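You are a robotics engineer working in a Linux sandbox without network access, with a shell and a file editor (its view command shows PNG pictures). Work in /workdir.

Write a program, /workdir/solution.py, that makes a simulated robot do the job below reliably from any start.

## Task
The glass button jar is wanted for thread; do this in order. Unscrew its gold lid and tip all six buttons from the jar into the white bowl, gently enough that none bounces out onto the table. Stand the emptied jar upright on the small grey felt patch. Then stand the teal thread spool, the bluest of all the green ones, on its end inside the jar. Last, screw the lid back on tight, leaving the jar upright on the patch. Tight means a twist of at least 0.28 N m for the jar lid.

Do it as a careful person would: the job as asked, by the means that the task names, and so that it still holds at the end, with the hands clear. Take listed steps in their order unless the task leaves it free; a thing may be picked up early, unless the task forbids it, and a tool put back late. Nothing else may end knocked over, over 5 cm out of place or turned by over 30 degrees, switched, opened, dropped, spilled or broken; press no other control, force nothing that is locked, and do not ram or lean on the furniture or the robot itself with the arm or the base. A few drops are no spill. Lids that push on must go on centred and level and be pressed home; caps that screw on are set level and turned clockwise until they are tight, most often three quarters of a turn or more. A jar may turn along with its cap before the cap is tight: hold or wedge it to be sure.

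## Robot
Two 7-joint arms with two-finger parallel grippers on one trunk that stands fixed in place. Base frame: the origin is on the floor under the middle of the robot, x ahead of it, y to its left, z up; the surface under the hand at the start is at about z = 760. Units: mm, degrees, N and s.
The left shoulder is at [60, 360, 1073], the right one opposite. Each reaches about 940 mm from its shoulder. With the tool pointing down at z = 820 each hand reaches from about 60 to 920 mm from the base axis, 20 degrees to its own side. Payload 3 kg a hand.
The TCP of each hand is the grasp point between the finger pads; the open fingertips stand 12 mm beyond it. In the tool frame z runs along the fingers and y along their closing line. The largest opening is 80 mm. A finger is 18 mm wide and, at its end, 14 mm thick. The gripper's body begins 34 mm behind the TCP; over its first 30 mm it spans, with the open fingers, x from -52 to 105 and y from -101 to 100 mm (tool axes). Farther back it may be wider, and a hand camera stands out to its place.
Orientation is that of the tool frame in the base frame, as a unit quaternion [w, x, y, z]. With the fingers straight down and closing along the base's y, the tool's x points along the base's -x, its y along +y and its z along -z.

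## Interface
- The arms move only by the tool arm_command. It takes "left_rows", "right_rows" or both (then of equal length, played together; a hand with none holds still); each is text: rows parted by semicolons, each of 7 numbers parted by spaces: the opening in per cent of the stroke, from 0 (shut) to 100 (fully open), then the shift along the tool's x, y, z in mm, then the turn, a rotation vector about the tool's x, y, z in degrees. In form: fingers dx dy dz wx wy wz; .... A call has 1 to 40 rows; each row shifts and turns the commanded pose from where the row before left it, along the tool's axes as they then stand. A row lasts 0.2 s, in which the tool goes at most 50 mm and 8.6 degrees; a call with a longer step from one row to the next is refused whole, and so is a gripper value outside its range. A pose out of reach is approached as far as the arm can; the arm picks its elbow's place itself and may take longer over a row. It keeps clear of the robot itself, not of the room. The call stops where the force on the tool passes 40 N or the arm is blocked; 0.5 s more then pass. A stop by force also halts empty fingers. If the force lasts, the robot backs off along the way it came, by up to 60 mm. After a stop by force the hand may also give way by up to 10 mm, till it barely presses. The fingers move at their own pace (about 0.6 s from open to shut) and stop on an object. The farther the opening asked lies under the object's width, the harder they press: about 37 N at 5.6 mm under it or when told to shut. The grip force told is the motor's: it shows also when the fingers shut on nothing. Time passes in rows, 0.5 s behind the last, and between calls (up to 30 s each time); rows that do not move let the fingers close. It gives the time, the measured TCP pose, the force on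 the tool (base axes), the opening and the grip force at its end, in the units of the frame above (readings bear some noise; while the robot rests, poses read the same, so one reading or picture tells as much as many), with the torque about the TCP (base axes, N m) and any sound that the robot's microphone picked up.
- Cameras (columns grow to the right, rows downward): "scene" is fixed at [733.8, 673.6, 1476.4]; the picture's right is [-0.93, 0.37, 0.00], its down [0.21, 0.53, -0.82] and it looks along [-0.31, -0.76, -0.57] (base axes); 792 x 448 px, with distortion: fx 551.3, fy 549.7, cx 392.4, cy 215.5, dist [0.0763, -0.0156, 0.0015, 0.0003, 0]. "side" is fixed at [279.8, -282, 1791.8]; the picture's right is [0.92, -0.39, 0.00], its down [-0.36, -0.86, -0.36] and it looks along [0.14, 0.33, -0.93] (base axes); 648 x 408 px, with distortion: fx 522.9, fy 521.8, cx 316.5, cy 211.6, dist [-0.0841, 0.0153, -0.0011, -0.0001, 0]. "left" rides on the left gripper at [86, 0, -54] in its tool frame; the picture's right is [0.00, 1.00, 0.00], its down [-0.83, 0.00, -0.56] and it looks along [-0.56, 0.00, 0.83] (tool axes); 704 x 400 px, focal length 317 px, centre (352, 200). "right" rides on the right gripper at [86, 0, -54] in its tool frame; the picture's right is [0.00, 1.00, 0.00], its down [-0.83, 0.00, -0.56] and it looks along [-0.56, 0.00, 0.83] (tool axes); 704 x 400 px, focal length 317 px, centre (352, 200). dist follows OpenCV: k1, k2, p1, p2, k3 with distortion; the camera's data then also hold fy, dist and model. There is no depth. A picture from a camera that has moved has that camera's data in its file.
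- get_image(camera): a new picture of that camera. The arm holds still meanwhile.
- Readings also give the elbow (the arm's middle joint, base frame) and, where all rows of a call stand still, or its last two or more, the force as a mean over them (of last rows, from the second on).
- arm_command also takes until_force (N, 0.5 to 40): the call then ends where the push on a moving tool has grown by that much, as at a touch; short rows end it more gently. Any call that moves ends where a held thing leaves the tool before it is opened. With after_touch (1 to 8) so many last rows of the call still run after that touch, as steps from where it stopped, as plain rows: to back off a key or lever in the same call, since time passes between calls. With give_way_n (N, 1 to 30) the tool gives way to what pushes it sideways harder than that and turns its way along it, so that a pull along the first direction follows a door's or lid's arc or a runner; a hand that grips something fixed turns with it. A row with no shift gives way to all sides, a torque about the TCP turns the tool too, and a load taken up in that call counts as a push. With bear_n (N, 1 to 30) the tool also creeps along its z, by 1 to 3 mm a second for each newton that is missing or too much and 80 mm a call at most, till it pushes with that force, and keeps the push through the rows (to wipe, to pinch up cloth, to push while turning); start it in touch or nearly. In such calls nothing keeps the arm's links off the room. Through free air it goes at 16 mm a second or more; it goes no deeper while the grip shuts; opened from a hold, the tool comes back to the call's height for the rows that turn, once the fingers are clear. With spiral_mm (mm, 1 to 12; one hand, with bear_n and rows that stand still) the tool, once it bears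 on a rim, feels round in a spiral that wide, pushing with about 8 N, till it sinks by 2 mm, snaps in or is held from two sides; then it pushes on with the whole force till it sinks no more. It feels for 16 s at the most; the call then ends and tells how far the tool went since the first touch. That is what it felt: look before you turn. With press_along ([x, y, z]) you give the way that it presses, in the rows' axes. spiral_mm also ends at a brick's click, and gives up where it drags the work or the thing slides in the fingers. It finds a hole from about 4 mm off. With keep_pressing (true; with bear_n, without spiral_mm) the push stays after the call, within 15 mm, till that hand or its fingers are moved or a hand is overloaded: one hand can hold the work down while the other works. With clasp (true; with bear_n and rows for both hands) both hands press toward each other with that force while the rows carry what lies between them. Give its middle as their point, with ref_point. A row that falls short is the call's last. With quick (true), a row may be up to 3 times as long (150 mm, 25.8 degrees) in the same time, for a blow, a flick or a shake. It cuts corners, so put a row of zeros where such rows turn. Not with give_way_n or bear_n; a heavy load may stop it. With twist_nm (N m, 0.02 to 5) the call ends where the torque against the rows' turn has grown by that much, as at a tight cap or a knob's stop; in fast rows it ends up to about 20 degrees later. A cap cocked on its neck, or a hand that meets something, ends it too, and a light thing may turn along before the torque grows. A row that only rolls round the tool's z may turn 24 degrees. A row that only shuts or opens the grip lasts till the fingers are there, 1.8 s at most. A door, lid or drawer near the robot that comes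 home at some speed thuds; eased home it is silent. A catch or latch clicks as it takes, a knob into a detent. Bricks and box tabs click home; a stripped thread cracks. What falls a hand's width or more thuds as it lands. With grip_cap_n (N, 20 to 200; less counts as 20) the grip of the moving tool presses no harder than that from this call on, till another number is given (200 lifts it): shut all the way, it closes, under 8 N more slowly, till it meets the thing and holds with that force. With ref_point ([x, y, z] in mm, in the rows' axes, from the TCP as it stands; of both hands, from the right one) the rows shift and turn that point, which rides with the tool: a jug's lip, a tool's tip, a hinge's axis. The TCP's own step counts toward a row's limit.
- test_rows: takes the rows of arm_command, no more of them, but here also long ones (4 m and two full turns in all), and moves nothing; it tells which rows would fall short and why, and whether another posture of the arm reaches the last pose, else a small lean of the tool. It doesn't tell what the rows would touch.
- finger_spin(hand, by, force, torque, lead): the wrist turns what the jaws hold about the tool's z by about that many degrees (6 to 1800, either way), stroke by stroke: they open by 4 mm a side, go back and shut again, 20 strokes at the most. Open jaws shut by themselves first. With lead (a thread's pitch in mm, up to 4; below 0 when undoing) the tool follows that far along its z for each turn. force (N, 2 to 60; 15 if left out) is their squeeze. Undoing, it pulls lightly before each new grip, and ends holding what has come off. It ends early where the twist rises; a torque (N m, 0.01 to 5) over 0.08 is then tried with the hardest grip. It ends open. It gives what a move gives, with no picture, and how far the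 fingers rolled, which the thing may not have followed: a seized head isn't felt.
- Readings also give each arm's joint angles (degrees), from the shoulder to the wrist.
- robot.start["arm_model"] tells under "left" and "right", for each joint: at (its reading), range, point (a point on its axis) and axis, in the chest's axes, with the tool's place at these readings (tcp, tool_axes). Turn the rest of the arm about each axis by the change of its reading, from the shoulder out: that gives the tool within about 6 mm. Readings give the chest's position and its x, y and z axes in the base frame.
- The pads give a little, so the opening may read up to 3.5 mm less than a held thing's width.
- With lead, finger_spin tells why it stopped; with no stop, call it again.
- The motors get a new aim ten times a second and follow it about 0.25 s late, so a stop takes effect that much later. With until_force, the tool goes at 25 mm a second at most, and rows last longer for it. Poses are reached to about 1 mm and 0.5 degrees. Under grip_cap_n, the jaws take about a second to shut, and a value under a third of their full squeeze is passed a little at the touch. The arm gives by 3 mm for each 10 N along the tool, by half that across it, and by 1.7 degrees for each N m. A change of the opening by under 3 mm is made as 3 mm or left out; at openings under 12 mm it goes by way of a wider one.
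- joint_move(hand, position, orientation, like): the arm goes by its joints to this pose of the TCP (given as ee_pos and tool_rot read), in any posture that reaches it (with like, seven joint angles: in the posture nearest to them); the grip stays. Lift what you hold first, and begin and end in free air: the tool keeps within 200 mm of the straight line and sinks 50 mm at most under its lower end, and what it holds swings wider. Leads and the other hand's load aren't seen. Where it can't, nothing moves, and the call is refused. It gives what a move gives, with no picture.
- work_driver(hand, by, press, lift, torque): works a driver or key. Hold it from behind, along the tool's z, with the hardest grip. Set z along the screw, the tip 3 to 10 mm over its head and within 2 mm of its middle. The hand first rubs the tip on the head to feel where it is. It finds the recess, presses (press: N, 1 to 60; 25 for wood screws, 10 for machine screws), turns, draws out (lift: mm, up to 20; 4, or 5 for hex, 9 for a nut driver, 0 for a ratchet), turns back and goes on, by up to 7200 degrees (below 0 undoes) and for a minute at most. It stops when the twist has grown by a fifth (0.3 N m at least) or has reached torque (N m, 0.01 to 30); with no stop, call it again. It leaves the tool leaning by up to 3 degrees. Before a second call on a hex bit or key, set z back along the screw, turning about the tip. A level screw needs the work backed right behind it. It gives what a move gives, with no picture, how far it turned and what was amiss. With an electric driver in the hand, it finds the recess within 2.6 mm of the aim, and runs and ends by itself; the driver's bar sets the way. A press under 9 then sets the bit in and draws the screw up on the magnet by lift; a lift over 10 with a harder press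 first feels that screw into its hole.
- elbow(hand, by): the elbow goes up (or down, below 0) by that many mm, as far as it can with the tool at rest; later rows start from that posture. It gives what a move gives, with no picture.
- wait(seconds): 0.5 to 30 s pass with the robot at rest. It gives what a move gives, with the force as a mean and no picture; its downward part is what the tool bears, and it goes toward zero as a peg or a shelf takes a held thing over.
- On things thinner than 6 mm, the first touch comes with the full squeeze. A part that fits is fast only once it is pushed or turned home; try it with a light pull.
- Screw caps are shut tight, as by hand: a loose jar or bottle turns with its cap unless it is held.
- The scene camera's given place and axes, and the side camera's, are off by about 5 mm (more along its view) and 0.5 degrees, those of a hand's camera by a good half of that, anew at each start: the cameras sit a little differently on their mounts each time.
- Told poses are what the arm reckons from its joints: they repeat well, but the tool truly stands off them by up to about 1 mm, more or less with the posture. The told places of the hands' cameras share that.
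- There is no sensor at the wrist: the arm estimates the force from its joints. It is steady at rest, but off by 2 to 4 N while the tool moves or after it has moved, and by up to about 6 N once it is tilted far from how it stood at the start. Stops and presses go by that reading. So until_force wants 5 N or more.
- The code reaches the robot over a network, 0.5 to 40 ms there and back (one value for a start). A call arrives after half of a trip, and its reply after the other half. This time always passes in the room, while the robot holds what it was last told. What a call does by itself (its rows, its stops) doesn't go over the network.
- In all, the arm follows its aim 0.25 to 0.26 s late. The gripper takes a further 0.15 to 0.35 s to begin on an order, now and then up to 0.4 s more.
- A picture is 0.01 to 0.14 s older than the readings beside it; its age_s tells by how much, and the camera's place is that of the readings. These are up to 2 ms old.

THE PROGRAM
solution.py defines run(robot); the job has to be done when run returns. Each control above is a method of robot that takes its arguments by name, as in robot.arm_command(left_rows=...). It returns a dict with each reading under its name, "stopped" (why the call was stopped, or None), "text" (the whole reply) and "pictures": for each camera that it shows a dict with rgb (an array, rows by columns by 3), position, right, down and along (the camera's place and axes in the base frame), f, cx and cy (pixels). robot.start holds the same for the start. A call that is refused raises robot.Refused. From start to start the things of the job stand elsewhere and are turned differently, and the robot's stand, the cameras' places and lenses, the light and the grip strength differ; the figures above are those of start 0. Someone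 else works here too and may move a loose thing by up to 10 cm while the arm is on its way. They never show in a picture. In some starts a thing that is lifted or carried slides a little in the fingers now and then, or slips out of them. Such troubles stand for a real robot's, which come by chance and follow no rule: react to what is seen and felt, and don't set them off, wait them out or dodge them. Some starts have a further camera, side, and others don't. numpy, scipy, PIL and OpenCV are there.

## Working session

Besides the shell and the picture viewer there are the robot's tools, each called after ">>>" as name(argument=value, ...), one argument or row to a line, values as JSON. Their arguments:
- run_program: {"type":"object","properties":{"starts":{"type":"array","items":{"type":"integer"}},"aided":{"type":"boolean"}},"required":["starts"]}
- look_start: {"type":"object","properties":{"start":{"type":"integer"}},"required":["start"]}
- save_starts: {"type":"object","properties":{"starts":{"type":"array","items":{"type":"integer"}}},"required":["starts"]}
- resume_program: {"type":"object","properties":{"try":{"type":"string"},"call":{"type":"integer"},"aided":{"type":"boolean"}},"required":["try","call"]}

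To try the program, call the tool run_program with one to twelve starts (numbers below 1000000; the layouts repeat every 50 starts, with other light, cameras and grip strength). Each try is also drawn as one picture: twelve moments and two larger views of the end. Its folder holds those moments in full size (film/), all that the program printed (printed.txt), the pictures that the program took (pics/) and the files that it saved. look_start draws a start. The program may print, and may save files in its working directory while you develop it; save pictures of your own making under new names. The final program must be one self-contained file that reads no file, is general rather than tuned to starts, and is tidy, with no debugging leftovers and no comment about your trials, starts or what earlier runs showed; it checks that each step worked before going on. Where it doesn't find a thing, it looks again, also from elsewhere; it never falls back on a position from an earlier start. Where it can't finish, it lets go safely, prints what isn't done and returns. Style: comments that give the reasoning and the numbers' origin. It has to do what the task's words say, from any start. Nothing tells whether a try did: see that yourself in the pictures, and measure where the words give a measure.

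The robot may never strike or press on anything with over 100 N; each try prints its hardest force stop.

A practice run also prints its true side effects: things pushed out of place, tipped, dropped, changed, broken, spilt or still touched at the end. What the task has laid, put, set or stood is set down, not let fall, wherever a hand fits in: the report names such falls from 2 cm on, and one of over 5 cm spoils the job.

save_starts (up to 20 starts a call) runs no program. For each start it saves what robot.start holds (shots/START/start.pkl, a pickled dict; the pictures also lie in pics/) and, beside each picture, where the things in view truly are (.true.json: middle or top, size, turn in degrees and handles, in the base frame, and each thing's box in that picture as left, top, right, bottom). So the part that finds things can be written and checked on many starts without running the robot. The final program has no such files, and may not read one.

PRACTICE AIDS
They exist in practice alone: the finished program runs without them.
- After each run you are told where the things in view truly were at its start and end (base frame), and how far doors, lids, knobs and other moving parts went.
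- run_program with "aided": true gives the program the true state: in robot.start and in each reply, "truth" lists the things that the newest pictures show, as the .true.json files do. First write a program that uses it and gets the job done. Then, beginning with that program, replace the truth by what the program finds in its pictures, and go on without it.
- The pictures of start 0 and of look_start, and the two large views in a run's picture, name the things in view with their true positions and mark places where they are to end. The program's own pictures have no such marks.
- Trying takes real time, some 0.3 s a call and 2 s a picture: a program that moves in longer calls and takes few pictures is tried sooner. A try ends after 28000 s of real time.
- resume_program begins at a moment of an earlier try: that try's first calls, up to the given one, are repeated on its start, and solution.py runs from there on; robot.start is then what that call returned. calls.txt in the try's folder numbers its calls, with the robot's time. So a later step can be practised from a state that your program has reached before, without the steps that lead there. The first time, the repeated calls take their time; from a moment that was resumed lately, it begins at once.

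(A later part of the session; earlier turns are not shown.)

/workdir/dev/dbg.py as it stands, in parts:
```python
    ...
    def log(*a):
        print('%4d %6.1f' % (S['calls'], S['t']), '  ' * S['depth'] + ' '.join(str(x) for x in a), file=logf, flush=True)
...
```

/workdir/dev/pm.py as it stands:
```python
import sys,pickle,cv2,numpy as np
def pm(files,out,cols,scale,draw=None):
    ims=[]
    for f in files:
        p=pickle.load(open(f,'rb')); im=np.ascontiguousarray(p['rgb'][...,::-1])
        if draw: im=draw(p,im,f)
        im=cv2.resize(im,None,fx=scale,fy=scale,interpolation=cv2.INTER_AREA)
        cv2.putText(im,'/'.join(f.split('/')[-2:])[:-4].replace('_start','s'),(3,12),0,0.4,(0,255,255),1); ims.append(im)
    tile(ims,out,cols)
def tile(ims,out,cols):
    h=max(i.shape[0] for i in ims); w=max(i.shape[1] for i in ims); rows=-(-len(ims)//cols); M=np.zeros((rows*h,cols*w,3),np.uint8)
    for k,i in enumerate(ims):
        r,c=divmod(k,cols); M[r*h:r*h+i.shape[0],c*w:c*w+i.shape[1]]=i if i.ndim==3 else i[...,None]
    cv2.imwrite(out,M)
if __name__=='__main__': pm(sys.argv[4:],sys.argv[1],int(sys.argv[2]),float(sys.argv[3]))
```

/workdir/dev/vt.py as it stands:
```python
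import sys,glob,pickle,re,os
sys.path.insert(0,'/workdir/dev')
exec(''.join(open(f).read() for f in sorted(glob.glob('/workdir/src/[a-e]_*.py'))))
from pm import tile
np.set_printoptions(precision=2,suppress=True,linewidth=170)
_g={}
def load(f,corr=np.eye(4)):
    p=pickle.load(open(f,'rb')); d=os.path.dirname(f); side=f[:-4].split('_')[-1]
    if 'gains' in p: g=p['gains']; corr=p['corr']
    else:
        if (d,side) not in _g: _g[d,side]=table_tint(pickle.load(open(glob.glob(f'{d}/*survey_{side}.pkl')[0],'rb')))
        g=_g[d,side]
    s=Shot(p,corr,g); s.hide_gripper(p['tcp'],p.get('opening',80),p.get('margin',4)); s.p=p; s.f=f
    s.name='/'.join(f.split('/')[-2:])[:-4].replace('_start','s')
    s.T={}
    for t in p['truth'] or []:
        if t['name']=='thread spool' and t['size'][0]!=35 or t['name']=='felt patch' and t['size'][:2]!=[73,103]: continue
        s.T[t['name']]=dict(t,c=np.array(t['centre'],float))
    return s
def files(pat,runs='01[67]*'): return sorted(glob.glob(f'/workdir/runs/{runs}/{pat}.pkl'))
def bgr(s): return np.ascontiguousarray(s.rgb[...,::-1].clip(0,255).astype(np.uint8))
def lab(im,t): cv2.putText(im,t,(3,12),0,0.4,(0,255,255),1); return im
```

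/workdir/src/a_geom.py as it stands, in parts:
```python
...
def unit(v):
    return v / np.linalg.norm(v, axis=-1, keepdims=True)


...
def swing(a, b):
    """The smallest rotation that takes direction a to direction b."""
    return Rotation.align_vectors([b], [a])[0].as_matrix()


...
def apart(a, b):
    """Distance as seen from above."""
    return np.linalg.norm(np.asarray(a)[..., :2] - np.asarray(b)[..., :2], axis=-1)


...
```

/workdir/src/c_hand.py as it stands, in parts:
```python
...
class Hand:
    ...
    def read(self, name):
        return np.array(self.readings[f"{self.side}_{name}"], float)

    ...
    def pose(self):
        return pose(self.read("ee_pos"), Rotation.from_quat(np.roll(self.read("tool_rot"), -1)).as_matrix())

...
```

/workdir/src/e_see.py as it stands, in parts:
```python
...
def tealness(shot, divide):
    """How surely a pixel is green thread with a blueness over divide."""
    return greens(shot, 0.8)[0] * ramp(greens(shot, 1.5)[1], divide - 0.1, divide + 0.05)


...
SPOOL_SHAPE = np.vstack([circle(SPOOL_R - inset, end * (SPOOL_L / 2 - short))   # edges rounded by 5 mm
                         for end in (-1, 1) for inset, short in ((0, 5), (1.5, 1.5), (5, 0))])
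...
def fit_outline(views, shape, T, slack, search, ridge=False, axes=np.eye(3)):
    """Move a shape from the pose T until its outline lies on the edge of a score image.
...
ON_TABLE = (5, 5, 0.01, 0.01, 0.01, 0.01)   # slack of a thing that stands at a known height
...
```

>>> run_program(
  starts=[137,138,150,151,152,154,155,156,157,158],
  aided=true,
)

```text
start 137: the program ran to its end; ended at 528 s after 376 calls; force stops 0; side effects: none; picture: runs/063_start137/film.png
truly, at the start (base frame, mm): button jar middle [395.0, 75.0, 809.0], turned -160.0 degrees; damping bowl middle [351.0, -234.0, 786.0], turned 111.0 degrees; button middle [382.0, 70.0, 766.0], turned -160.0 degrees; button middle [406.0, 66.0, 766.0], turned -120.0 degrees; button middle [397.0, 89.0, 766.0], turned -80.0 degrees; button middle [393.0, 61.0, 769.0], turned -40.0 degrees; button middle [408.0, 80.0, 769.0], turned 0.0 degrees; button middle [384.0, 84.0, 769.0], turned 40.0 degrees; felt patch middle [397.0, 208.0, 761.0], turned 45.0 degrees; thread spool middle [808.0, 89.0, 778.0], turned 31.0 degrees; snap press lever middle [812.0, -260.0, 1070.0], turned to -0.0 degrees (shut 0.0, open 32.0); jar lid middle [395.0, 75.0, 854.0], turned -160.0 degrees; moss green thread spool middle [618.0, 228.0, 775.0], turned 34.0 degrees; forest green thread spool middle [646.0, 245.0, 775.0], turned 33.0 degrees; lint roller middle [669.0, 346.0, 785.0], turned 1.0 degrees; handwheel middle [755.0, 531.0, 975.0], turned to -0.0 degrees (shut 0.0, open 360.0)
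truly, at the end (base frame, mm): button jar middle [397.0, 211.0, 812.0], turned 101.0 degrees; damping bowl middle [351.0, -234.0, 786.0], turned 111.0 degrees; button middle [334.0, -237.0, 772.0], turned 10.0 degrees; button middle [368.0, -242.0, 769.0], turned 139.0 degrees; button middle [350.0, -253.0, 769.0], turned 47.0 degrees; button middle [374.0, -223.0, 774.0], turned 39.0 degrees; button middle [328.0, -252.0, 774.0], turned 54.0 degrees; button middle [354.0, -230.0, 771.0], turned -141.0 degrees; felt patch middle [397.0, 208.0, 761.0], turned 45.0 degrees; thread spool middle [614.0, 40.0, 785.0], turned 11.0 degrees; stitch length dial middle [694.0, 601.0, 978.0], turned to -20.0 degrees (shut -60.0, open 60.0)
truly, parts that move: snap press lever turns from 0 (shut) to 32 (open) degrees: -0 at the start, -0 to -0 on the way, -0 at the end; handwheel turns from 0 (shut) to 360 (open) degrees: -0 at the start, -0 to -0 on the way, -0 at the end; press ram slides from 0 (shut) to 39 (open) mm: -0 at the start, -0 to -0 on the way, -0 at the end; stitch length dial turns from -60 (shut) to 60 (open) degrees: -20 at the start, -20 to -20 on the way, -20 at the end; bobbin winder shaft turns from 0 (shut) to 360 (open) degrees: 0 at the start, 0 to 0 on the way, 0 at the end; lint roller drum turns from 0 (shut) to 360 (open) degrees: 0 at the start, 0 to 0 on the way, 0 at the end; stitch pattern dial turns from -60 (shut) to 60 (open) degrees: -60 at the start, -60 to -60 on the way, -60 at the end
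While tipping the buttons into the bowl: the jar slid in the fingers
While standing the spool in the jar: the left hand was stopped: stopped in row 5 (left hand): the held thing left the tool; the commanded pose is now the measured one
While standing the spool in the jar: the left hand was stopped: stopped in row 6 (left hand): the held thing left the tool; the commanded pose is now the measured one
While standing the spool in the jar: the spool is no longer where it was
While standing the spool in the jar: the spool is no longer where it was
While standing the spool in the jar: the spool is no longer where it was
While standing the spool in the jar: the spool is no longer where it was
While standing the spool in the jar: the spool is no longer where it was
While standing the spool in the jar: the spool is no longer where it was
Not done: standing the spool in the jar, screwing the lid on, leaving the jar on the felt

start 138: the program ran to its end; ended at 543 s after 364 calls; force stops 0; side effects: none; picture: runs/063_start138/film.png
truly, at the start (base frame, mm): button jar middle [281.0, 93.0, 809.0], turned 93.0 degrees; damping bowl middle [330.0, -151.0, 786.0], turned 122.0 degrees; button middle [293.0, 87.0, 766.0], turned 173.0 degrees; button middle [282.0, 79.0, 769.0], turned -107.0 degrees; felt patch middle [274.0, 296.0, 761.0], turned 119.0 degrees; thread spool middle [708.0, 189.0, 778.0], turned 31.0 degrees; snap press lever middle [712.0, -160.0, 1070.0], turned to -0.0 degrees (shut 0.0, open 32.0); press ram middle [772.0, -160.0, 922.0], slid to -0.0 (shut 0.0, open 39.0); handwheel middle [655.0, 631.0, 975.0], turned to -0.0 degrees (shut 0.0, open 360.0); bobbin winder shaft middle [645.0, 690.0, 1039.0], turned to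 0.0 degrees (shut 0.0, open 360.0); snap fastener middle [648.0, -51.0, 766.0], turned -90.0 degrees; snap fastener middle [671.0, -69.0, 766.0], turned -90.0 degrees; snap fastener middle [641.0, -93.0, 766.0], turned -90.0 degrees; snap tray middle [660.0, -75.0, 767.0], turned -94.0 degrees; stitch length dial middle [594.0, 701.0, 978.0], turned to -20.0 degrees (shut -60.0, open 60.0); snap fastener middle [670.0, -99.0, 766.0], turned -90.0 degrees
truly, at the end (base frame, mm): button jar middle [271.0, 296.0, 812.0], turned 167.0 degrees; damping bowl middle [330.0, -151.0, 786.0], turned 122.0 degrees; button middle [339.0, -168.0, 773.0], turned 3.0 degrees; button middle [346.0, -140.0, 769.0], turned -84.0 degrees; button middle [328.0, -179.0, 773.0], turned 34.0 degrees; button middle [348.0, -161.0, 773.0], turned 78.0 degrees; button middle [314.0, -157.0, 772.0], turned -148.0 degrees; button middle [318.0, -157.0, 769.0], turned 169.0 degrees; felt patch middle [273.0, 296.0, 761.0], turned 118.0 degrees; thread spool middle [271.0, 296.0, 795.0], turned 144.0 degrees; jar lid middle [271.0, 296.0, 857.0], turned -62.0 degrees; stitch length dial middle [594.0, 701.0, 978.0], turned to -20.0 degrees (shut -60.0, open 60.0); bobbin winder shaft middle [645.0, 690.0, 1039.0], turned to 0.0 degrees (shut 0.0, open 360.0); handwheel middle [655.0, 631.0, 975.0], turned to -0.0 degrees (shut 0.0, open 360.0); bobbin winder lever middle [637.0, 742.0, 1043.0], slid to 0.0 (shut 0.0, open 20.0); linen square middle [504.0, -523.0, 773.0], its own corners [[370.0, -402.0, 773.0], [379.0, -639.0, 774.0], [621.0, -636.0, 773.0], [614.0, -399.0, 774.0]], 100% lying open
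truly, parts that move: snap press lever turns from 0 (shut) to 32 (open) degrees: -0 at the start, -0 to -0 on the way, -0 at the end; press ram slides from 0 (shut) to 39 (open) mm: -0 at the start, -0 to -0 on the way, -0 at the end; handwheel turns from 0 (shut) to 360 (open) degrees: -0 at the start, -0 to -0 on the way, -0 at the end; bobbin winder shaft turns from 0 (shut) to 360 (open) degrees: 0 at the start, 0 to 0 on the way, 0 at the end; stitch length dial turns from -60 (shut) to 60 (open) degrees: -20 at the start, -20 to -20 on the way, -20 at the end; bobbin winder lever slides from 0 (shut) to 20 (open) mm: 0 at the start, 0 to 0 on the way, 0 at the end; stitch pattern dial turns from -60 (shut) to 60 (open) degrees: -60 at the start, -60 to -60 on the way, -60 at the end; lint roller drum turns from 0 (shut) to 360 (open) degrees: 0 at the start, 0 to 0 on the way, 0 at the end
The lid is tightened to about 0.79 N m.
Done.

start 150: the program ran to its end; ended at 476 s after 334 calls; force stops 0; side effects: none; picture: runs/063_start150/film.png
truly, at the start (base frame, mm): button jar middle [430.0, 71.0, 809.0], turned -178.0 degrees; damping bowl middle [607.0, -220.0, 786.0], turned -13.0 degrees; button middle [416.0, 70.0, 766.0], turned -178.0 degrees; button middle [437.0, 59.0, 766.0], turned -138.0 degrees; button middle [436.0, 83.0, 766.0], turned -98.0 degrees; button middle [424.0, 59.0, 769.0], turned -58.0 degrees; button middle [444.0, 71.0, 769.0], turned -18.0 degrees; button middle [423.0, 83.0, 769.0], turned 22.0 degrees; felt patch middle [375.0, 200.0, 761.0], turned -65.0 degrees; thread spool middle [858.0, 39.0, 778.0], turned 31.0 degrees; snap press lever middle [862.0, -310.0, 1070.0], turned to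 -0.0 degrees (shut 0.0, open 32.0); jar lid middle [430.0, 71.0, 854.0], turned -178.0 degrees; handwheel middle [805.0, 481.0, 975.0], turned to -0.0 degrees (shut 0.0, open 360.0); bobbin winder shaft middle [795.0, 540.0, 1039.0], turned to 0.0 degrees (shut 0.0, open 360.0); stitch length dial middle [744.0, 551.0, 978.0], turned to -20.0 degrees (shut -60.0, open 60.0); leaf green thread spool middle [740.0, -31.0, 777.0], turned 33.0 degrees
truly, at the end (base frame, mm): button jar middle [379.0, 200.0, 812.0], turned -165.0 degrees; damping bowl middle [607.0, -220.0, 786.0], turned -13.0 degrees; button middle [626.0, -224.0, 772.0], turned 173.0 degrees; button middle [622.0, -201.0, 774.0], turned -134.0 degrees; button middle [593.0, -233.0, 772.0], turned -164.0 degrees; button middle [611.0, -200.0, 771.0], turned 127.0 degrees; button middle [610.0, -219.0, 771.0], turned 83.0 degrees; button middle [606.0, -240.0, 771.0], turned -35.0 degrees; felt patch middle [378.0, 201.0, 761.0], turned -65.0 degrees; thread spool middle [379.0, 201.0, 795.0], turned 148.0 degrees; jar lid middle [379.0, 200.0, 857.0], turned 6.0 degrees
truly, parts that move: snap press lever turns from 0 (shut) to 32 (open) degrees: -0 at the start, -0 to -0 on the way, -0 at the end; handwheel turns from 0 (shut) to 360 (open) degrees: -0 at the start, -0 to -0 on the way, -0 at the end; bobbin winder shaft turns from 0 (shut) to 360 (open) degrees: 0 at the start, 0 to 0 on the way, 0 at the end; stitch length dial turns from -60 (shut) to 60 (open) degrees: -20 at the start, -20 to -20 on the way, -20 at the end; press ram slides from 0 (shut) to 39 (open) mm: -0 at the start, -0 to -0 on the way, -0 at the end; stitch pattern dial turns from -60 (shut) to 60 (open) degrees: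 -60 at the start, -60 to -60 on the way, -60 at the end
The lid is tightened to about 0.61 N m.
Done.

start 151: the program ran to its end; ended at 942 s after 654 calls; force stops 0; side effects: none; picture: runs/063_start151/film.png
truly, at the start (base frame, mm): button jar middle [339.0, -18.0, 809.0], turned -24.0 degrees; damping bowl middle [372.0, -281.0, 786.0], turned 147.0 degrees; button middle [350.0, -10.0, 769.0], turned 96.0 degrees; button middle [326.0, -13.0, 769.0], turned 136.0 degrees; button middle [341.0, -32.0, 769.0], turned 176.0 degrees; felt patch middle [336.0, 448.0, 761.0], turned 133.0 degrees; thread spool middle [758.0, 139.0, 778.0], turned 31.0 degrees; snap press lever middle [762.0, -210.0, 1070.0], turned to -0.0 degrees (shut 0.0, open 32.0); press ram middle [822.0, -210.0, 922.0], slid to -0.0 (shut 0.0, open 39.0); sticky tape roll middle [692.0, -283.0, 805.0], turned -8.0 degrees; moss green thread spool middle [568.0, 278.0, 775.0], turned 34.0 degrees; forest green thread spool middle [601.0, 194.0, 775.0], turned 33.0 degrees; forest green thread spool middle [596.0, 295.0, 775.0], turned 33.0 degrees; forest green thread spool middle [628.0, 208.0, 775.0], turned 33.0 degrees; tape dispenser middle [670.0, -280.0, 787.0], turned -8.0 degrees; taped forest green thread spool middle [654.0, 226.0, 776.0], turned 33.0 degrees
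truly, at the end (base frame, mm): button jar middle [341.0, 448.0, 812.0], turned 105.0 degrees; damping bowl middle [372.0, -281.0, 786.0], turned 147.0 degrees; button middle [384.0, -296.0, 772.0], turned -120.0 degrees; button middle [375.0, -300.0, 769.0], turned -44.0 degrees; button middle [359.0, -289.0, 771.0], turned -81.0 degrees; button middle [364.0, -310.0, 776.0], turned 95.0 degrees; button middle [363.0, -267.0, 769.0], turned 53.0 degrees; button middle [353.0, -285.0, 773.0], turned -40.0 degrees; felt patch middle [340.0, 449.0, 761.0], turned 133.0 degrees; thread spool middle [331.0, 450.0, 795.0], turned -135.0 degrees; jar lid middle [341.0, 448.0, 857.0], turned 99.0 degrees; stitch length dial middle [644.0, 651.0, 978.0], turned to -20.0 degrees (shut -60.0, open 60.0); bobbin winder shaft middle [695.0, 640.0, 1039.0], turned to 0.0 degrees (shut 0.0, open 360.0); bobbin winder lever middle [687.0, 692.0, 1043.0], slid to 0.0 (shut 0.0, open 20.0); handwheel middle [705.0, 581.0, 975.0], turned to -0.0 degrees (shut 0.0, open 360.0)
truly, parts that move: snap press lever turns from 0 (shut) to 32 (open) degrees: -0 at the start, -0 to -0 on the way, -0 at the end; press ram slides from 0 (shut) to 39 (open) mm: -0 at the start, -0 to -0 on the way, -0 at the end; handwheel turns from 0 (shut) to 360 (open) degrees: -0 at the start, -0 to -0 on the way, -0 at the end; bobbin winder shaft turns from 0 (shut) to 360 (open) degrees: 0 at the start, 0 to 0 on the way, 0 at the end; lint roller drum turns from 0 (shut) to 360 (open) degrees: 0 at the start, 0 to 0 on the way, 0 at the end; stitch length dial turns from -60 (shut) to 60 (open) degrees: -20 at the start, -20 to -20 on the way, -20 at the end; stitch pattern dial turns from -60 (shut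) to 60 (open) degrees: -60 at the start, -60 to -60 on the way, -60 at the end; power switch slides from 0 (shut) to 22 (open) mm: 0 at the start, 0 to 0 on the way, 0 at the end
While standing the spool in the jar: the left arm was stopped: stopped (left hand): the held thing left the tool; the commanded pose is now the measured one
While screwing the lid on: the arm has no room to turn the lid here
While screwing the lid on: the arm has no room to turn the lid here
While screwing the lid on: the jar slid in the fingers
The lid is tightened to about 0.81 N m.
Done.

start 152: the program ran to its end; ended at 456 s after 314 calls; force stops 0; side effects: none; picture: runs/063_start152/film.png
truly, at the start (base frame, mm): button jar middle [370.0, -19.0, 809.0], turned 5.0 degrees; damping bowl middle [351.0, -218.0, 786.0], turned -48.0 degrees; button middle [362.0, -8.0, 766.0], turned 45.0 degrees; button middle [376.0, -7.0, 769.0], turned 125.0 degrees; button middle [356.0, -20.0, 769.0], turned 165.0 degrees; button middle [378.0, -30.0, 769.0], turned -155.0 degrees; felt patch middle [268.0, 169.0, 761.0], turned 119.0 degrees; thread spool middle [708.0, 139.0, 778.0], turned 31.0 degrees; snap press lever middle [712.0, -210.0, 1070.0], turned to -0.0 degrees (shut 0.0, open 32.0); press ram middle [772.0, -210.0, 922.0], slid to -0.0 (shut 0.0, open 39.0); moss green thread spool middle [518.0, 278.0, 775.0], turned 34.0 degrees; forest green thread spool middle [546.0, 295.0, 775.0], turned 33.0 degrees; forest green thread spool middle [551.0, 194.0, 775.0], turned 33.0 degrees; forest green thread spool middle [578.0, 208.0, 775.0], turned 33.0 degrees; taped forest green thread spool middle [604.0, 226.0, 776.0], turned 33.0 degrees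; taped jade green thread spool middle [630.0, 242.0, 775.0], turned 33.0 degrees
truly, at the end (base frame, mm): button jar middle [267.0, 169.0, 812.0], turned 25.0 degrees; damping bowl middle [351.0, -218.0, 786.0], turned -48.0 degrees; button middle [365.0, -237.0, 776.0], turned -76.0 degrees; button middle [369.0, -211.0, 773.0], turned 68.0 degrees; button middle [342.0, -237.0, 771.0], turned 120.0 degrees; button middle [369.0, -222.0, 771.0], turned 52.0 degrees; button middle [356.0, -232.0, 772.0], turned -139.0 degrees; button middle [352.0, -200.0, 769.0], turned 174.0 degrees; felt patch middle [269.0, 173.0, 761.0], turned 119.0 degrees; thread spool middle [268.0, 170.0, 795.0], turned -144.0 degrees; stitch length dial middle [594.0, 651.0, 978.0], turned to -20.0 degrees (shut -60.0, open 60.0); bobbin winder shaft middle [645.0, 640.0, 1039.0], turned to 0.0 degrees (shut 0.0, open 360.0); bobbin winder lever middle [637.0, 692.0, 1043.0], slid to 0.0 (shut 0.0, open 20.0); handwheel middle [655.0, 581.0, 975.0], turned to -0.0 degrees (shut 0.0, open 360.0); stitch pattern dial middle [594.0, 651.0, 895.0], turned to -60.0 degrees (shut -60.0, open 60.0); linen square middle [504.0, -573.0, 773.0], its own corners [[370.0, -452.0, 773.0], [378.0, -689.0, 774.0], [621.0, -686.0, 773.0], [614.0, -449.0, 774.0]], 100% lying open
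truly, parts that move: snap press lever turns from 0 (shut) to 32 (open) degrees: -0 at the start, -0 to -0 on the way, -0 at the end; press ram slides from 0 (shut) to 39 (open) mm: -0 at the start, -0 to -0 on the way, -0 at the end; handwheel turns from 0 (shut) to 360 (open) degrees: -0 at the start, -0 to -0 on the way, -0 at the end; bobbin winder shaft turns from 0 (shut) to 360 (open) degrees: 0 at the start, 0 to 0 on the way, 0 at the end; stitch length dial turns from -60 (shut) to 60 (open) degrees: -20 at the start, -20 to -20 on the way, -20 at the end; bobbin winder lever slides from 0 (shut) to 20 (open) mm: 0 at the start, 0 to 0 on the way, 0 at the end; stitch pattern dial turns from -60 (shut) to 60 (open) degrees: -60 at the start, -60 to -60 on the way, -60 at the end; lint roller drum turns from 0 (shut) to 360 (open) degrees: 0 at the start, 0 to 0 on the way, 0 at the end
The lid is tightened to about 0.67 N m.
Done.

start 154: the program ran to its end; ended at 518 s after 361 calls; force stops 0; side effects: none; picture: runs/063_start154/film.png
truly, at the start (base frame, mm): button jar middle [403.0, 240.0, 809.0], turned -97.0 degrees; damping bowl middle [387.0, -303.0, 786.0], turned 130.0 degrees; button middle [401.0, 226.0, 766.0], turned -97.0 degrees; button middle [416.0, 245.0, 766.0], turned -57.0 degrees; button middle [414.0, 232.0, 769.0], turned 23.0 degrees; button middle [405.0, 254.0, 769.0], turned 63.0 degrees; felt patch middle [503.0, 224.0, 761.0], turned 145.0 degrees; thread spool middle [808.0, 139.0, 778.0], turned 31.0 degrees; snap press lever middle [812.0, -210.0, 1070.0], turned to -0.0 degrees (shut 0.0, open 32.0); jar lid middle [403.0, 240.0, 854.0], turned -97.0 degrees; press ram middle [872.0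, -210.0, 922.0], slid to -0.0 (shut 0.0, open 39.0); handwheel middle [755.0, 581.0, 975.0], turned to -0.0 degrees (shut 0.0, open 360.0); sticky tape roll middle [742.0, -283.0, 805.0], turned -8.0 degrees; stitch length dial middle [694.0, 651.0, 978.0], turned to -20.0 degrees (shut -60.0, open 60.0); snap fastener middle [741.0, -143.0, 766.0], turned -90.0 degrees; snap fastener middle [748.0, -101.0, 766.0], turned -90.0 degrees
truly, at the end (base frame, mm): button jar middle [501.0, 225.0, 812.0], turned -107.0 degrees; damping bowl middle [387.0, -303.0, 786.0], turned 130.0 degrees; button middle [401.0, -316.0, 770.0], turned 96.0 degrees; button middle [395.0, -312.0, 777.0], turned -140.0 degrees; button middle [375.0, -300.0, 771.0], turned -88.0 degrees; button middle [385.0, -302.0, 775.0], turned -134.0 degrees; button middle [405.0, -294.0, 771.0], turned -125.0 degrees; button middle [377.0, -319.0, 769.0], turned -84.0 degrees; felt patch middle [505.0, 226.0, 761.0], turned 145.0 degrees; thread spool middle [500.0, 226.0, 795.0], turned 24.0 degrees; jar lid middle [501.0, 225.0, 857.0], turned 90.0 degrees
truly, parts that move: snap press lever turns from 0 (shut) to 32 (open) degrees: -0 at the start, -0 to -0 on the way, -0 at the end; press ram slides from 0 (shut) to 39 (open) mm: -0 at the start, -0 to -0 on the way, -0 at the end; handwheel turns from 0 (shut) to 360 (open) degrees: -0 at the start, -0 to -0 on the way, -0 at the end; stitch length dial turns from -60 (shut) to 60 (open) degrees: -20 at the start, -20 to -20 on the way, -20 at the end; lint roller drum turns from 0 (shut) to 360 (open) degrees: 0 at the start, 0 to 0 on the way, 0 at the end; stitch pattern dial turns from -60 (shut) to 60 (open) degrees: -60 at the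 start, -60 to -60 on the way, -60 at the end
While standing the spool in the jar: the left hand was stopped: stopped in row 6 (left hand): the held thing left the tool; the commanded pose is now the measured one
The lid is tightened to about 0.79 N m.
Done.

start 155: the program ran to its end; ended at 518 s after 356 calls; force stops 0; side effects: none; picture: runs/063_start155/film.png
truly, at the start (base frame, mm): button jar middle [519.0, -11.0, 809.0], turned 168.0 degrees; damping bowl middle [385.0, -235.0, 786.0], turned 14.0 degrees; button middle [505.0, -8.0, 766.0], turned 168.0 degrees; button middle [523.0, -24.0, 766.0], turned -152.0 degrees; button middle [528.0, -1.0, 766.0], turned -112.0 degrees; button middle [510.0, -21.0, 769.0], turned -72.0 degrees; button middle [533.0, -14.0, 769.0], turned -32.0 degrees; button middle [515.0, 2.0, 769.0], turned 8.0 degrees; felt patch middle [338.0, 270.0, 761.0], turned 176.0 degrees; thread spool middle [758.0, 89.0, 778.0], turned 31.0 degrees; snap press lever middle [762.0, -260.0, 1070.0], turned to -0.0 degrees (shut 0.0, open 32.0); moss green thread spool middle [568.0, 228.0, 775.0], turned 34.0 degrees; jar lid middle [519.0, -11.0, 854.0], turned 168.0 degrees; forest green thread spool middle [596.0, 245.0, 775.0], turned 33.0 degrees; forest green thread spool middle [601.0, 144.0, 775.0], turned 33.0 degrees; forest green thread spool middle [628.0, 158.0, 775.0], turned 33.0 degrees
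truly, at the end (base frame, mm): button jar middle [343.0, 269.0, 812.0], turned -163.0 degrees; damping bowl middle [385.0, -235.0, 786.0], turned 14.0 degrees; button middle [398.0, -249.0, 769.0], turned 39.0 degrees; button middle [382.0, -254.0, 771.0], turned -148.0 degrees; button middle [371.0, -263.0, 777.0], turned 53.0 degrees; button middle [367.0, -242.0, 771.0], turned 46.0 degrees; button middle [387.0, -248.0, 776.0], turned -143.0 degrees; button middle [376.0, -221.0, 769.0], turned -143.0 degrees; felt patch middle [339.0, 274.0, 761.0], turned 176.0 degrees; thread spool middle [342.0, 269.0, 795.0], turned -167.0 degrees; jar lid middle [343.0, 269.0, 857.0], turned 61.0 degrees
truly, parts that move: snap press lever turns from 0 (shut) to 32 (open) degrees: -0 at the start, -0 to -0 on the way, -0 at the end; press ram slides from 0 (shut) to 39 (open) mm: -0 at the start, -0 to -0 on the way, -0 at the end; stitch length dial turns from -60 (shut) to 60 (open) degrees: -20 at the start, -20 to -20 on the way, -20 at the end; handwheel turns from 0 (shut) to 360 (open) degrees: -0 at the start, -0 to -0 on the way, -0 at the end; bobbin winder shaft turns from 0 (shut) to 360 (open) degrees: 0 at the start, 0 to 0 on the way, 0 at the end; lint roller drum turns from 0 (shut) to 360 (open) degrees: 0 at the start, 0 to 0 on the way, 0 at the end; stitch pattern dial turns from -60 (shut) to 60 (open) degrees: -60 at the start, -60 to -60 on the way, -60 at the end
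While tipping the buttons into the bowl: the right hand was stopped: stopped in row 2 (right hand): the held thing left the tool; the commanded pose is now the measured one
While letting go: the jar slipped out
The lid is tightened to about 0.77 N m.
Done.

start 156: the program ran to its end; ended at 455 s after 310 calls; force stops 0; side effects: none; picture: runs/063_start156/film.png
truly, at the start (base frame, mm): button jar middle [335.0, 39.0, 809.0], turned 37.0 degrees; damping bowl middle [583.0, -92.0, 786.0], turned 72.0 degrees; button middle [322.0, 44.0, 766.0], turned 77.0 degrees; button middle [333.0, 53.0, 769.0], turned 157.0 degrees; button middle [324.0, 31.0, 769.0], turned -163.0 degrees; button middle [348.0, 34.0, 769.0], turned -123.0 degrees; felt patch middle [452.0, 230.0, 761.0], turned -32.0 degrees; thread spool middle [758.0, 189.0, 778.0], turned 31.0 degrees; snap press lever middle [762.0, -160.0, 1070.0], turned to -0.0 degrees (shut 0.0, open 32.0); press ram middle [822.0, -160.0, 922.0], slid to -0.0 (shut 0.0, open 39.0); sticky tape roll middle [692.0, -233.0, 805.0], turned -8.0 degrees; tape dispenser middle [670.0, -230.0, 787.0], turned -8.0 degrees; sponge middle [665.0, -320.0, 776.0]; tailors chalk middle [552.0, -219.0, 763.0], turned -70.0 degrees; snap fastener middle [691.0, -93.0, 766.0], turned -90.0 degrees; snap fastener middle [720.0, -99.0, 766.0], turned -90.0 degrees
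truly, at the end (base frame, mm): button jar middle [450.0, 231.0, 812.0], turned 56.0 degrees; damping bowl middle [583.0, -92.0, 786.0], turned 72.0 degrees; button middle [561.0, -68.0, 775.0], turned 109.0 degrees; button middle [578.0, -93.0, 772.0], turned -114.0 degrees; button middle [561.0, -89.0, 771.0], turned -138.0 degrees; button middle [596.0, -77.0, 771.0], turned -6.0 degrees; button middle [581.0, -75.0, 769.0], turned -113.0 degrees; button middle [598.0, -100.0, 769.0], turned 178.0 degrees; felt patch middle [451.0, 231.0, 761.0], turned -32.0 degrees; thread spool middle [451.0, 232.0, 795.0], turned -166.0 degrees; jar lid middle [450.0, 231.0, 857.0], turned -122.0 degrees; stitch length dial middle [644.0, 701.0, 978.0], turned to -20.0 degrees (shut -60.0, open 60.0)
truly, parts that move: snap press lever turns from 0 (shut) to 32 (open) degrees: -0 at the start, -0 to -0 on the way, -0 at the end; press ram slides from 0 (shut) to 39 (open) mm: -0 at the start, -0 to -0 on the way, -0 at the end; stitch length dial turns from -60 (shut) to 60 (open) degrees: -20 at the start, -20 to -20 on the way, -20 at the end; iron heat dial turns from 0 (shut) to 270 (open) degrees: 0 at the start, 0 to 0 on the way, 0 at the end
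The lid is tightened to about 0.83 N m.
Done.

start 157: the program ran to its end; ended at 472 s after 328 calls; force stops 0; side effects: none; picture: runs/063_start157/film.png
truly, at the start (base frame, mm): button jar middle [313.0, 164.0, 809.0], turned -114.0 degrees; damping bowl middle [486.0, -316.0, 786.0], turned -138.0 degrees; button middle [307.0, 151.0, 766.0], turned -114.0 degrees; button middle [327.0, 165.0, 766.0], turned -74.0 degrees; button middle [321.0, 153.0, 769.0], turned 6.0 degrees; felt patch middle [448.0, 341.0, 761.0], turned -130.0 degrees; thread spool middle [808.0, 139.0, 778.0], turned 31.0 degrees; snap press lever middle [812.0, -210.0, 1070.0], turned to -0.0 degrees (shut 0.0, open 32.0); jar lid middle [313.0, 164.0, 854.0], turned -114.0 degrees; press ram middle [872.0, -210.0, 922.0], slid to -0.0 (shut 0.0, open 39.0); tailors chalk middle [602.0, -269.0, 763.0], turned -70.0 degrees; sticky tape roll middle [742.0, -283.0, 805.0], turned -8.0 degrees; snap fastener middle [741.0, -143.0, 766.0], turned -90.0 degrees; snap fastener middle [748.0, -101.0, 766.0], turned -90.0 degrees; tape dispenser middle [720.0, -280.0, 787.0], turned -8.0 degrees; snap tray middle [760.0, -125.0, 767.0], turned -94.0 degrees
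truly, at the end (base frame, mm): button jar middle [445.0, 339.0, 812.0], turned -104.0 degrees; damping bowl middle [486.0, -316.0, 786.0], turned -138.0 degrees; button middle [473.0, -331.0, 773.0], turned -85.0 degrees; button middle [470.0, -308.0, 769.0], turned -119.0 degrees; button middle [504.0, -309.0, 773.0], turned -13.0 degrees; button middle [495.0, -312.0, 772.0], turned -132.0 degrees; button middle [492.0, -337.0, 773.0], turned -14.0 degrees; button middle [492.0, -325.0, 769.0], turned -114.0 degrees; felt patch middle [449.0, 342.0, 761.0], turned -130.0 degrees; thread spool middle [445.0, 339.0, 795.0], turned -168.0 degrees; jar lid middle [445.0, 339.0, 857.0], turned 115.0 degrees
truly, parts that move: snap press lever turns from 0 (shut) to 32 (open) degrees: -0 at the start, -0 to -0 on the way, -0 at the end; press ram slides from 0 (shut) to 39 (open) mm: -0 at the start, -0 to -0 on the way, -0 at the end; lint roller drum turns from 0 (shut) to 360 (open) degrees: 0 at the start, 0 to 0 on the way, 0 at the end; handwheel turns from 0 (shut) to 360 (open) degrees: -0 at the start, -0 to -0 on the way, -0 at the end; stitch pattern dial turns from -60 (shut) to 60 (open) degrees: -60 at the start, -60 to -60 on the way, -60 at the end; power switch slides from 0 (shut) to 22 (open) mm: 0 at the start, 0 to 0 on the way, 0 at the end
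The lid is tightened to about 0.87 N m.
Done.

start 158: the program ran to its end; ended at 521 s after 355 calls; force stops 0; side effects: none; picture: runs/063_start158/film.png
truly, at the start (base frame, mm): button jar middle [466.0, 87.0, 809.0], turned 123.0 degrees; damping bowl middle [372.0, -220.0, 786.0], turned 168.0 degrees; button middle [458.0, 98.0, 766.0], turned 123.0 degrees; button middle [460.0, 75.0, 766.0], turned 163.0 degrees; button middle [480.0, 88.0, 766.0], turned -157.0 degrees; button middle [452.0, 86.0, 769.0], turned -117.0 degrees; button middle [474.0, 75.0, 769.0], turned -77.0 degrees; button middle [472.0, 99.0, 769.0], turned -37.0 degrees; felt patch middle [416.0, 345.0, 761.0], turned -1.0 degrees; thread spool middle [808.0, 139.0, 778.0], turned 31.0 degrees; snap press lever middle [812.0, -210.0, 1070.0], turned to -0.0 degrees (shut 0.0, open 32.0); jar lid middle [466.0, 87.0, 854.0], turned 123.0 degrees; press ram middle [872.0, -210.0, 922.0], slid to -0.0 (shut 0.0, open 39.0); moss green thread spool middle [618.0, 278.0, 775.0], turned 34.0 degrees; forest green thread spool middle [646.0, 295.0, 775.0], turned 33.0 degrees; sticky tape roll middle [742.0, -283.0, 805.0], turned -8.0 degrees
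truly, at the end (base frame, mm): button jar middle [414.0, 345.0, 812.0], turned 147.0 degrees; damping bowl middle [372.0, -220.0, 786.0], turned 168.0 degrees; button middle [389.0, -245.0, 774.0], turned 94.0 degrees; button middle [356.0, -210.0, 769.0], turned -49.0 degrees; button middle [375.0, -222.0, 772.0], turned 30.0 degrees; button middle [398.0, -216.0, 773.0], turned -87.0 degrees; button middle [367.0, -244.0, 772.0], turned -179.0 degrees; button middle [379.0, -226.0, 769.0], turned -60.0 degrees; felt patch middle [417.0, 345.0, 761.0], turned -1.0 degrees; thread spool middle [413.0, 356.0, 795.0], turned -168.0 degrees; jar lid middle [414.0, 345.0, 857.0], turned 21.0 degrees
truly, parts that move: snap press lever turns from 0 (shut) to 32 (open) degrees: -0 at the start, -0 to -0 on the way, -0 at the end; press ram slides from 0 (shut) to 39 (open) mm: -0 at the start, -0 to -0 on the way, -0 at the end; handwheel turns from 0 (shut) to 360 (open) degrees: -0 at the start, -0 to -0 on the way, -0 at the end; stitch pattern dial turns from -60 (shut) to 60 (open) degrees: -60 at the start, -60 to -60 on the way, -60 at the end; lint roller drum turns from 0 (shut) to 360 (open) degrees: 0 at the start, 0 to 0 on the way, 0 at the end; power switch slides from 0 (shut) to 22 (open) mm: 0 at the start, 0 to 0 on the way, 0 at the end
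The lid is tightened to about 0.64 N m.
Done.
```

```bash
cd /workdir; grep -n "see_spool ->\|left the tool\|fit_outline.* 8 ->\|!! pick\|take left spool\|roll_spool $\|put_aside left" runs/063_start137/log.txt | cut -c1-190 | head -40; ls runs/063_start137/*spool*.pkl | sed 's/.*\///' | tr '\n' ' '
```

```text
212: 110  160.1   put_aside left [20]
451: 197  305.9       <see_spool -> None [807.7  88.4 777.5] err [-0.3 -0.6] 
454: 197  305.9       roll_spool 
460: 200  309.1           fit_outline arr T[807.7  88.4 777.5] z[-46  89   0] [6] 8 -> (T[809.2  87.9 777.5] z[-46  89   0],0.53)  
472: 206  318.9       <see_spool -> None [830.2  96.9 777.5] err [ 0.2 -2.1] 
480: 209  321.5         fit_outline arr T[830.2  96.9 777.5] z[-51  86   0] [6] 8 -> (T[830.1  98.  777.5] z[-51  86   0],0.79)  
484: 211  324.6       take left spool T[830.1  98.  777.5] z[-51  86   0] arr 35.00
488: 214  328.0         fit_outline arr T[816.1 118.4 839.3] z[-51  86   0] [6] 8 -> (T[813.8 118.3 836.8] z[-55  83   6],0.64)  
490: 214  328.0     put_aside left [8]
507: 222  340.5       <see_spool -> None [555.9  40.5 777.5] err [ 0.9 -2.5] 
515: 225  343.0         fit_outline arr T[555.9  40.5 777.5] z[-100    0    0] [6] 8 -> (T[556.   41.1 777.5] z[-100    0    0],0.99)  
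519: 227  346.2       take left spool T[556.   41.1 777.5] z[100   0   0] arr 35.00
521: 229  349.2       STOP arm_command stopped in row 5 (left hand): the held thing left the tool; the commanded pose is now the measured one F [-0.7, 1.0, 2.2] [-1.7, 1.1, -0.2]
522: 229  349.2       !! pick_spool the left hand was stopped: stopped in row 5 (left hand): the held thing left the tool; the commanded pose is now the measured one
523: 229  349.2     !! insert_spool the left hand was stopped: stopped in row 5 (left hand): the held thing left the tool; the commanded pose is now the measured one
524: 229  349.2   !! spool_to_jar the left hand was stopped: stopped in row 5 (left hand): the held thing left the tool; the commanded pose is now the measured one
572: 243  366.3       <see_spool -> None [579.   39.  777.5] err [ 1. -2.] 
580: 246  369.5         fit_outline arr T[579.   39.  777.5] z[-100   -3    0] [6] 8 -> (T[578.7  39.4 777.5] z[-100   -3    0],0.98)  
584: 248  372.7       take left spool T[578.7  39.4 777.5] z[100   3   0] arr 35.00
586: 250  376.1       STOP arm_command stopped in row 6 (left hand): the held thing left the tool; the commanded pose is now the measured one F [-2.7, -0.4, 1.4] [-1.8, 0.8, 0.0]
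587: 250  376.1       !! pick_spool the left hand was stopped: stopped in row 6 (left hand): the held thing left the tool; the commanded pose is now the measured one
588: 250  376.1     !! insert_spool the left hand was stopped: stopped in row 6 (left hand): the held thing left the tool; the commanded pose is now the measured one
589: 250  376.1   !! spool_to_jar the left hand was stopped: stopped in row 6 (left hand): the held thing left the tool; the commanded pose is now the measured one
644: 266  394.6       <see_spool -> None [613.5  39.9 788. ] err [-0.5 -0.1] 
652: 272  403.2         fit_outline arr T[613.5  39.9 788. ] z[  0   0 100] [6] 8 -> (T[614.8  40.3 788. ] z[  0   0 100],0.37)  
654: 272  403.2       !! pick_spool the spool is no longer where it was
703: 286  418.5       <see_spool -> None [613.4  39.7 788. ] err [-0.6 -0.3] 
711: 292  426.6         fit_outline arr T[613.4  39.7 788. ] z[  0   0 100] [6] 8 -> (T[614.8  40.6 788. ] z[  0   0 100],0.37)  
713: 292  426.6       !! pick_spool the spool is no longer where it was
764: 306  442.4       <see_spool -> None [613.5  39.9 788. ] err [-0.5 -0.1] 
772: 312  450.6         fit_outline arr T[613.5  39.9 788. ] z[  0   0 100] [6] 8 -> (T[612.1  39.2 788. ] z[  0   0 100],0.31)  
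774: 312  450.6       !! pick_spool the spool is no longer where it was
823: 326  466.6       <see_spool -> None [613.5  39.9 788. ] err [-0.5 -0.1] 
831: 332  474.7         fit_outline arr T[613.5  39.9 788. ] z[  0   0 100] [6] 8 -> (T[612.7  31.  788. ] z[  0   0 100],0.45)  
833: 332  474.7       !! pick_spool the spool is no longer where it was
884: 346  489.7       <see_spool -> None [613.6  39.7 788. ] err [-0.4 -0.3] 
892: 352  497.9         fit_outline arr T[613.6  39.7 788. ] z[  0   0 100] [6] 8 -> (T[613.5  33.2 788. ] z[  0   0 100],0.29)  
894: 352  497.9       !! pick_spool the spool is no longer where it was
943: 366  514.2       <see_spool -> None [613.9  39.1 788. ] err [-0.1 -0.9] 
951: 372  522.3         fit_outline arr T[613.9  39.1 788. ] z[  0   0 100] [6] 8 -> (T[613.4  30.5 788. ] z[  0   0 100],0.45)  
194_spool_in_jar_left.pkl 197_see_spool_left.pkl 200_spool_shift_left.pkl 206_see_spool_left.pkl 209_spool_shift_left.pkl 214_pick_spool_left.pkl 222_see_spool_left.pkl 225_spool_shift_left.pkl 241_spool_in_jar_left.pkl 243_see_spool_left.pkl 246_spool_shift_left.pkl 262_spool_in_jar_left.pkl 264_see_spool_left.pkl 266_see_spool_left.pkl 272_spool_shift_left.pkl 284_spool_in_jar_left.pkl 286_see_spool_left.pkl 292_spool_shift_left.pkl 304_spool_in_jar_left.pkl 306_see_spool_left.pkl 312_spool_shift_left.pkl 324_spool_in_jar_left.pkl 326_see_spool_left.pkl 332_spool_shift_left.pkl 344_spool_in_jar_left.pkl 346_see_spool_left.pkl 352_spool_shift_left.pkl 364_spool_in_jar_left.pkl 366_see_spool_left.pkl 372_spool_shift_left.pkl 
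```

```bash
cd /workdir && R=runs/063_start137; python3 dev/pm.py /tmp/m.png 2 1 $R/266_see*.pkl $R/272_sp*.pkl $R/312_sp*.pkl $R/332_sp*.pkl; python3 - <<'P'
import pickle
d=pickle.load(open('/workdir/runs/063_start137/272_spool_shift_left.pkl','rb'))
print([t for t in d['truth'] if t['name']=='thread spool'])
P
```

```text
[{'name': 'thread spool', 'centre': [614.0, 40.0, 785.0], 'size': [35.0, 35.0, 56.0], 'yaw': 11.0, 'tilt': 179, 'foot_top_z': [757.0, 814.0]}]
```

View /tmp/m.png

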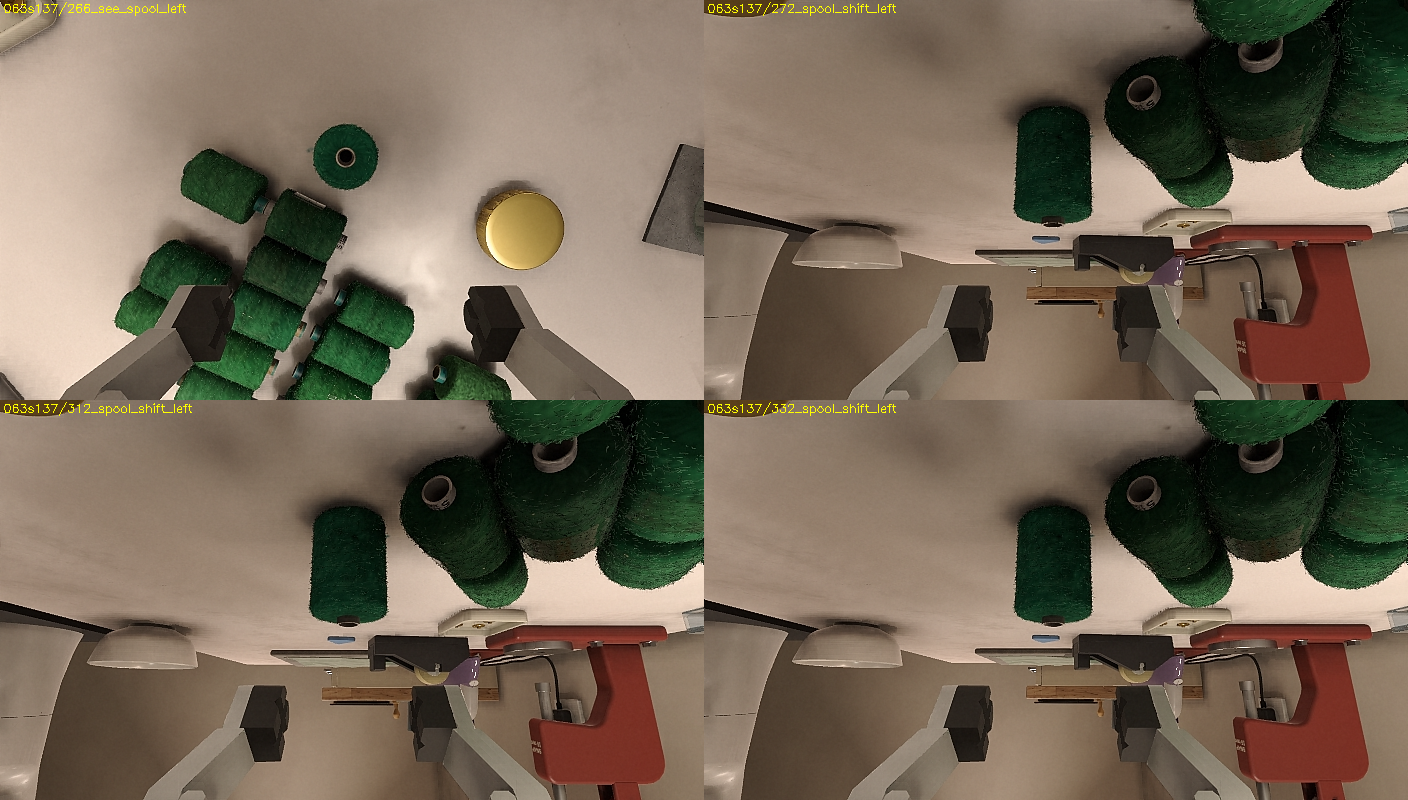

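```bash
cd /workdir && sed -n 7,19p dev/vt.py; cat > dev/b_shift.py <<'P'
import pickle,glob,numpy as np,re,sys
exec(open('/workdir/dev/vt.py').read())
def divide_of(run):
    for l in open(run+'/log.txt'):
        m=re.search(r'find_spool .*',l)
    return None
res={}
for run in sorted(glob.glob('/workdir/runs/0[56]*')):
    sts=sorted(glob.glob(run+'/state_*_open_jar.st'))
    fs=sorted(glob.glob(run+'/*_spool_shift_*.pkl'))
    if not sts or not fs: continue
    st=pickle.load(open(sts[0],'rb'))
    div=st['job']['divide'] if 'job' in st else st[0]['divide']
    L=open(run+'/log.txt').read().split('\n')
    for f in fs:
        name=f.split('/')[-1]
        i=next(k for k,l in enumerate(L) if name in l)
        m=re.search(r'T\[([^\]]*)\] z\[([^\]]*)\]',L[i+1])
        p=np.array(m[1].split(),float); z=unit(np.array(m[2].split(),float))
        d=pickle.load(open(f,'rb')); s=load(f); s=s[0] if isinstance(s,tuple) else s
        tr=[t for t in d.get('truth') or [] if t['name']=='thread spool']
        if not tr: continue
        c=np.array(tr[0]['centre']); stand=abs(z[2])>.5
        if stand: p[2]=785
        for low in (0,0.05,0.1,0.15):
            T,share=fit_outline([(s,tealness(s,div-low))],SPOOL_SHAPE,pose(p,swing(Z,z)),ON_TABLE,8)
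            res.setdefault((stand,low),[]).append((share,apart(T[:3,3],c),apart(T[:3,3],p)))
for k,v in sorted(res.items()):
    v=np.array(v); print(k,len(v),'share',np.percentile(v[:,0],[0,5,25,50]).round(2),'err',np.percentile(v[:,1],[50,90,100]).round(1),'shift max',v[:,2].max().round(1))
P
python3 - <<'P'
import pickle,glob
st=pickle.load(open(sorted(glob.glob('/workdir/runs/063_start137/state_*_open_jar.st'))[0],'rb')) if False else None
P
grep -n "state_" -B3 -A8 dev/dbg.py | head -50
```

```text
def load(f,corr=np.eye(4)):
    p=pickle.load(open(f,'rb')); d=os.path.dirname(f); side=f[:-4].split('_')[-1]
    if 'gains' in p: g=p['gains']; corr=p['corr']
    else:
        if (d,side) not in _g: _g[d,side]=table_tint(pickle.load(open(glob.glob(f'{d}/*survey_{side}.pkl')[0],'rb')))
        g=_g[d,side]
    s=Shot(p,corr,g); s.hide_gripper(p['tcp'],p.get('opening',80),p.get('margin',4)); s.p=p; s.f=f
    s.name='/'.join(f.split('/')[-2:])[:-4].replace('_start','s')
    s.T={}
    for t in p['truth'] or []:
        if t['name']=='thread spool' and t['size'][0]!=35 or t['name']=='felt patch' and t['size'][:2]!=[73,103]: continue
        s.T[t['name']]=dict(t,c=np.array(t['centre'],float))
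    return s
68-            if owner is J0 and not S['stack'][:-1] and name != 'let_go' and not brief:
69-                j = a[0]; rb = j.left.robot; j.left.robot = j.right.robot = None; sh = j.__dict__.pop('shot', None)
70-                pics = j.left.readings.pop('pictures', None)
71:                try: pickle.dump(state_of(j), open('state_%d_%s.st' % (S['calls'], name), 'wb'))
72-                finally: j.left.robot = j.right.robot = rb; j.shot = sh
73-            t0 = time.process_time()
74-            try: r = f(*a, **k)
75-            except Trouble as e:
76-                log('!!', name, e); raise
77-            finally:
78-                if not brief: S['depth'] -= 1; S['stack'].pop()
79-            dt = time.process_time() - t0
--
88-            return r
89-        if isinstance(owner, dict): owner[name] = g
90-        else: setattr(owner, name, g)
91:    def state_of(j):
92-        d = {k: tuple(v._replace(holder=None)) if isinstance(v, Hold) else v for k, v in j.__dict__.items() if k not in ('left', 'right', 'world', 'robot', 'worker', 'holder')}
93-        hands = {h.side: {k: v for k, v in h.__dict__.items() if k not in ('robot', 'other', 'world', 'readings', 'arm')} for h in (j.left, j.right)}
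94-        return d, hands, j.world.__dict__, dict(arm_model=robot.start.get('arm_model'), **{'chest position': robot.start.get('chest position')})
95-    for name, f in list(Job.__dict__.items()):
96-        if callable(f) and name not in QUIET and not name.startswith('__'): trace(Job, name, name in BRIEF)
97-    for name in ('rank', 'fingers', 'feel', 'try_travel'): trace(Hand, name, True)
98-    for name in GLOBALS:
99-        if name in globals(): trace(globals(), name, True)
```

```bash
cd /workdir && sed -i "s/div=st\['job'\].*/div=st[0]['divide']/" dev/b_shift.py && python3 dev/b_shift.py 2>&1 | tail -12
```

```text
(np.False_, 0) 203 share [0.51 0.67 0.8  0.91] err [1.6 2.5 3.7] shift max 5.4
(np.False_, 0.05) 203 share [0.53 0.67 0.76 0.91] err [1.6 2.5 3.6] shift max 5.4
(np.False_, 0.1) 203 share [0.55 0.61 0.73 0.91] err [1.6 2.6 3.7] shift max 5.4
(np.False_, 0.15) 203 share [0.55 0.58 0.71 0.92] err [1.7 2.5 3.7] shift max 5.4
(np.True_, 0) 7 share [0.4  0.4  0.42 0.47] err [4.5 7.9 9.4] shift max 8.5
(np.True_, 0.05) 7 share [0.43 0.46 0.53 0.54] err [4.3 5.3 5.3] shift max 5.1
(np.True_, 0.1) 7 share [0.67 0.67 0.69 0.71] err [3.8 4.5 4.5] shift max 4.2
(np.True_, 0.15) 7 share [0.69 0.72 0.8  0.81] err [3.5 3.9 4. ] shift max 3.7
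```

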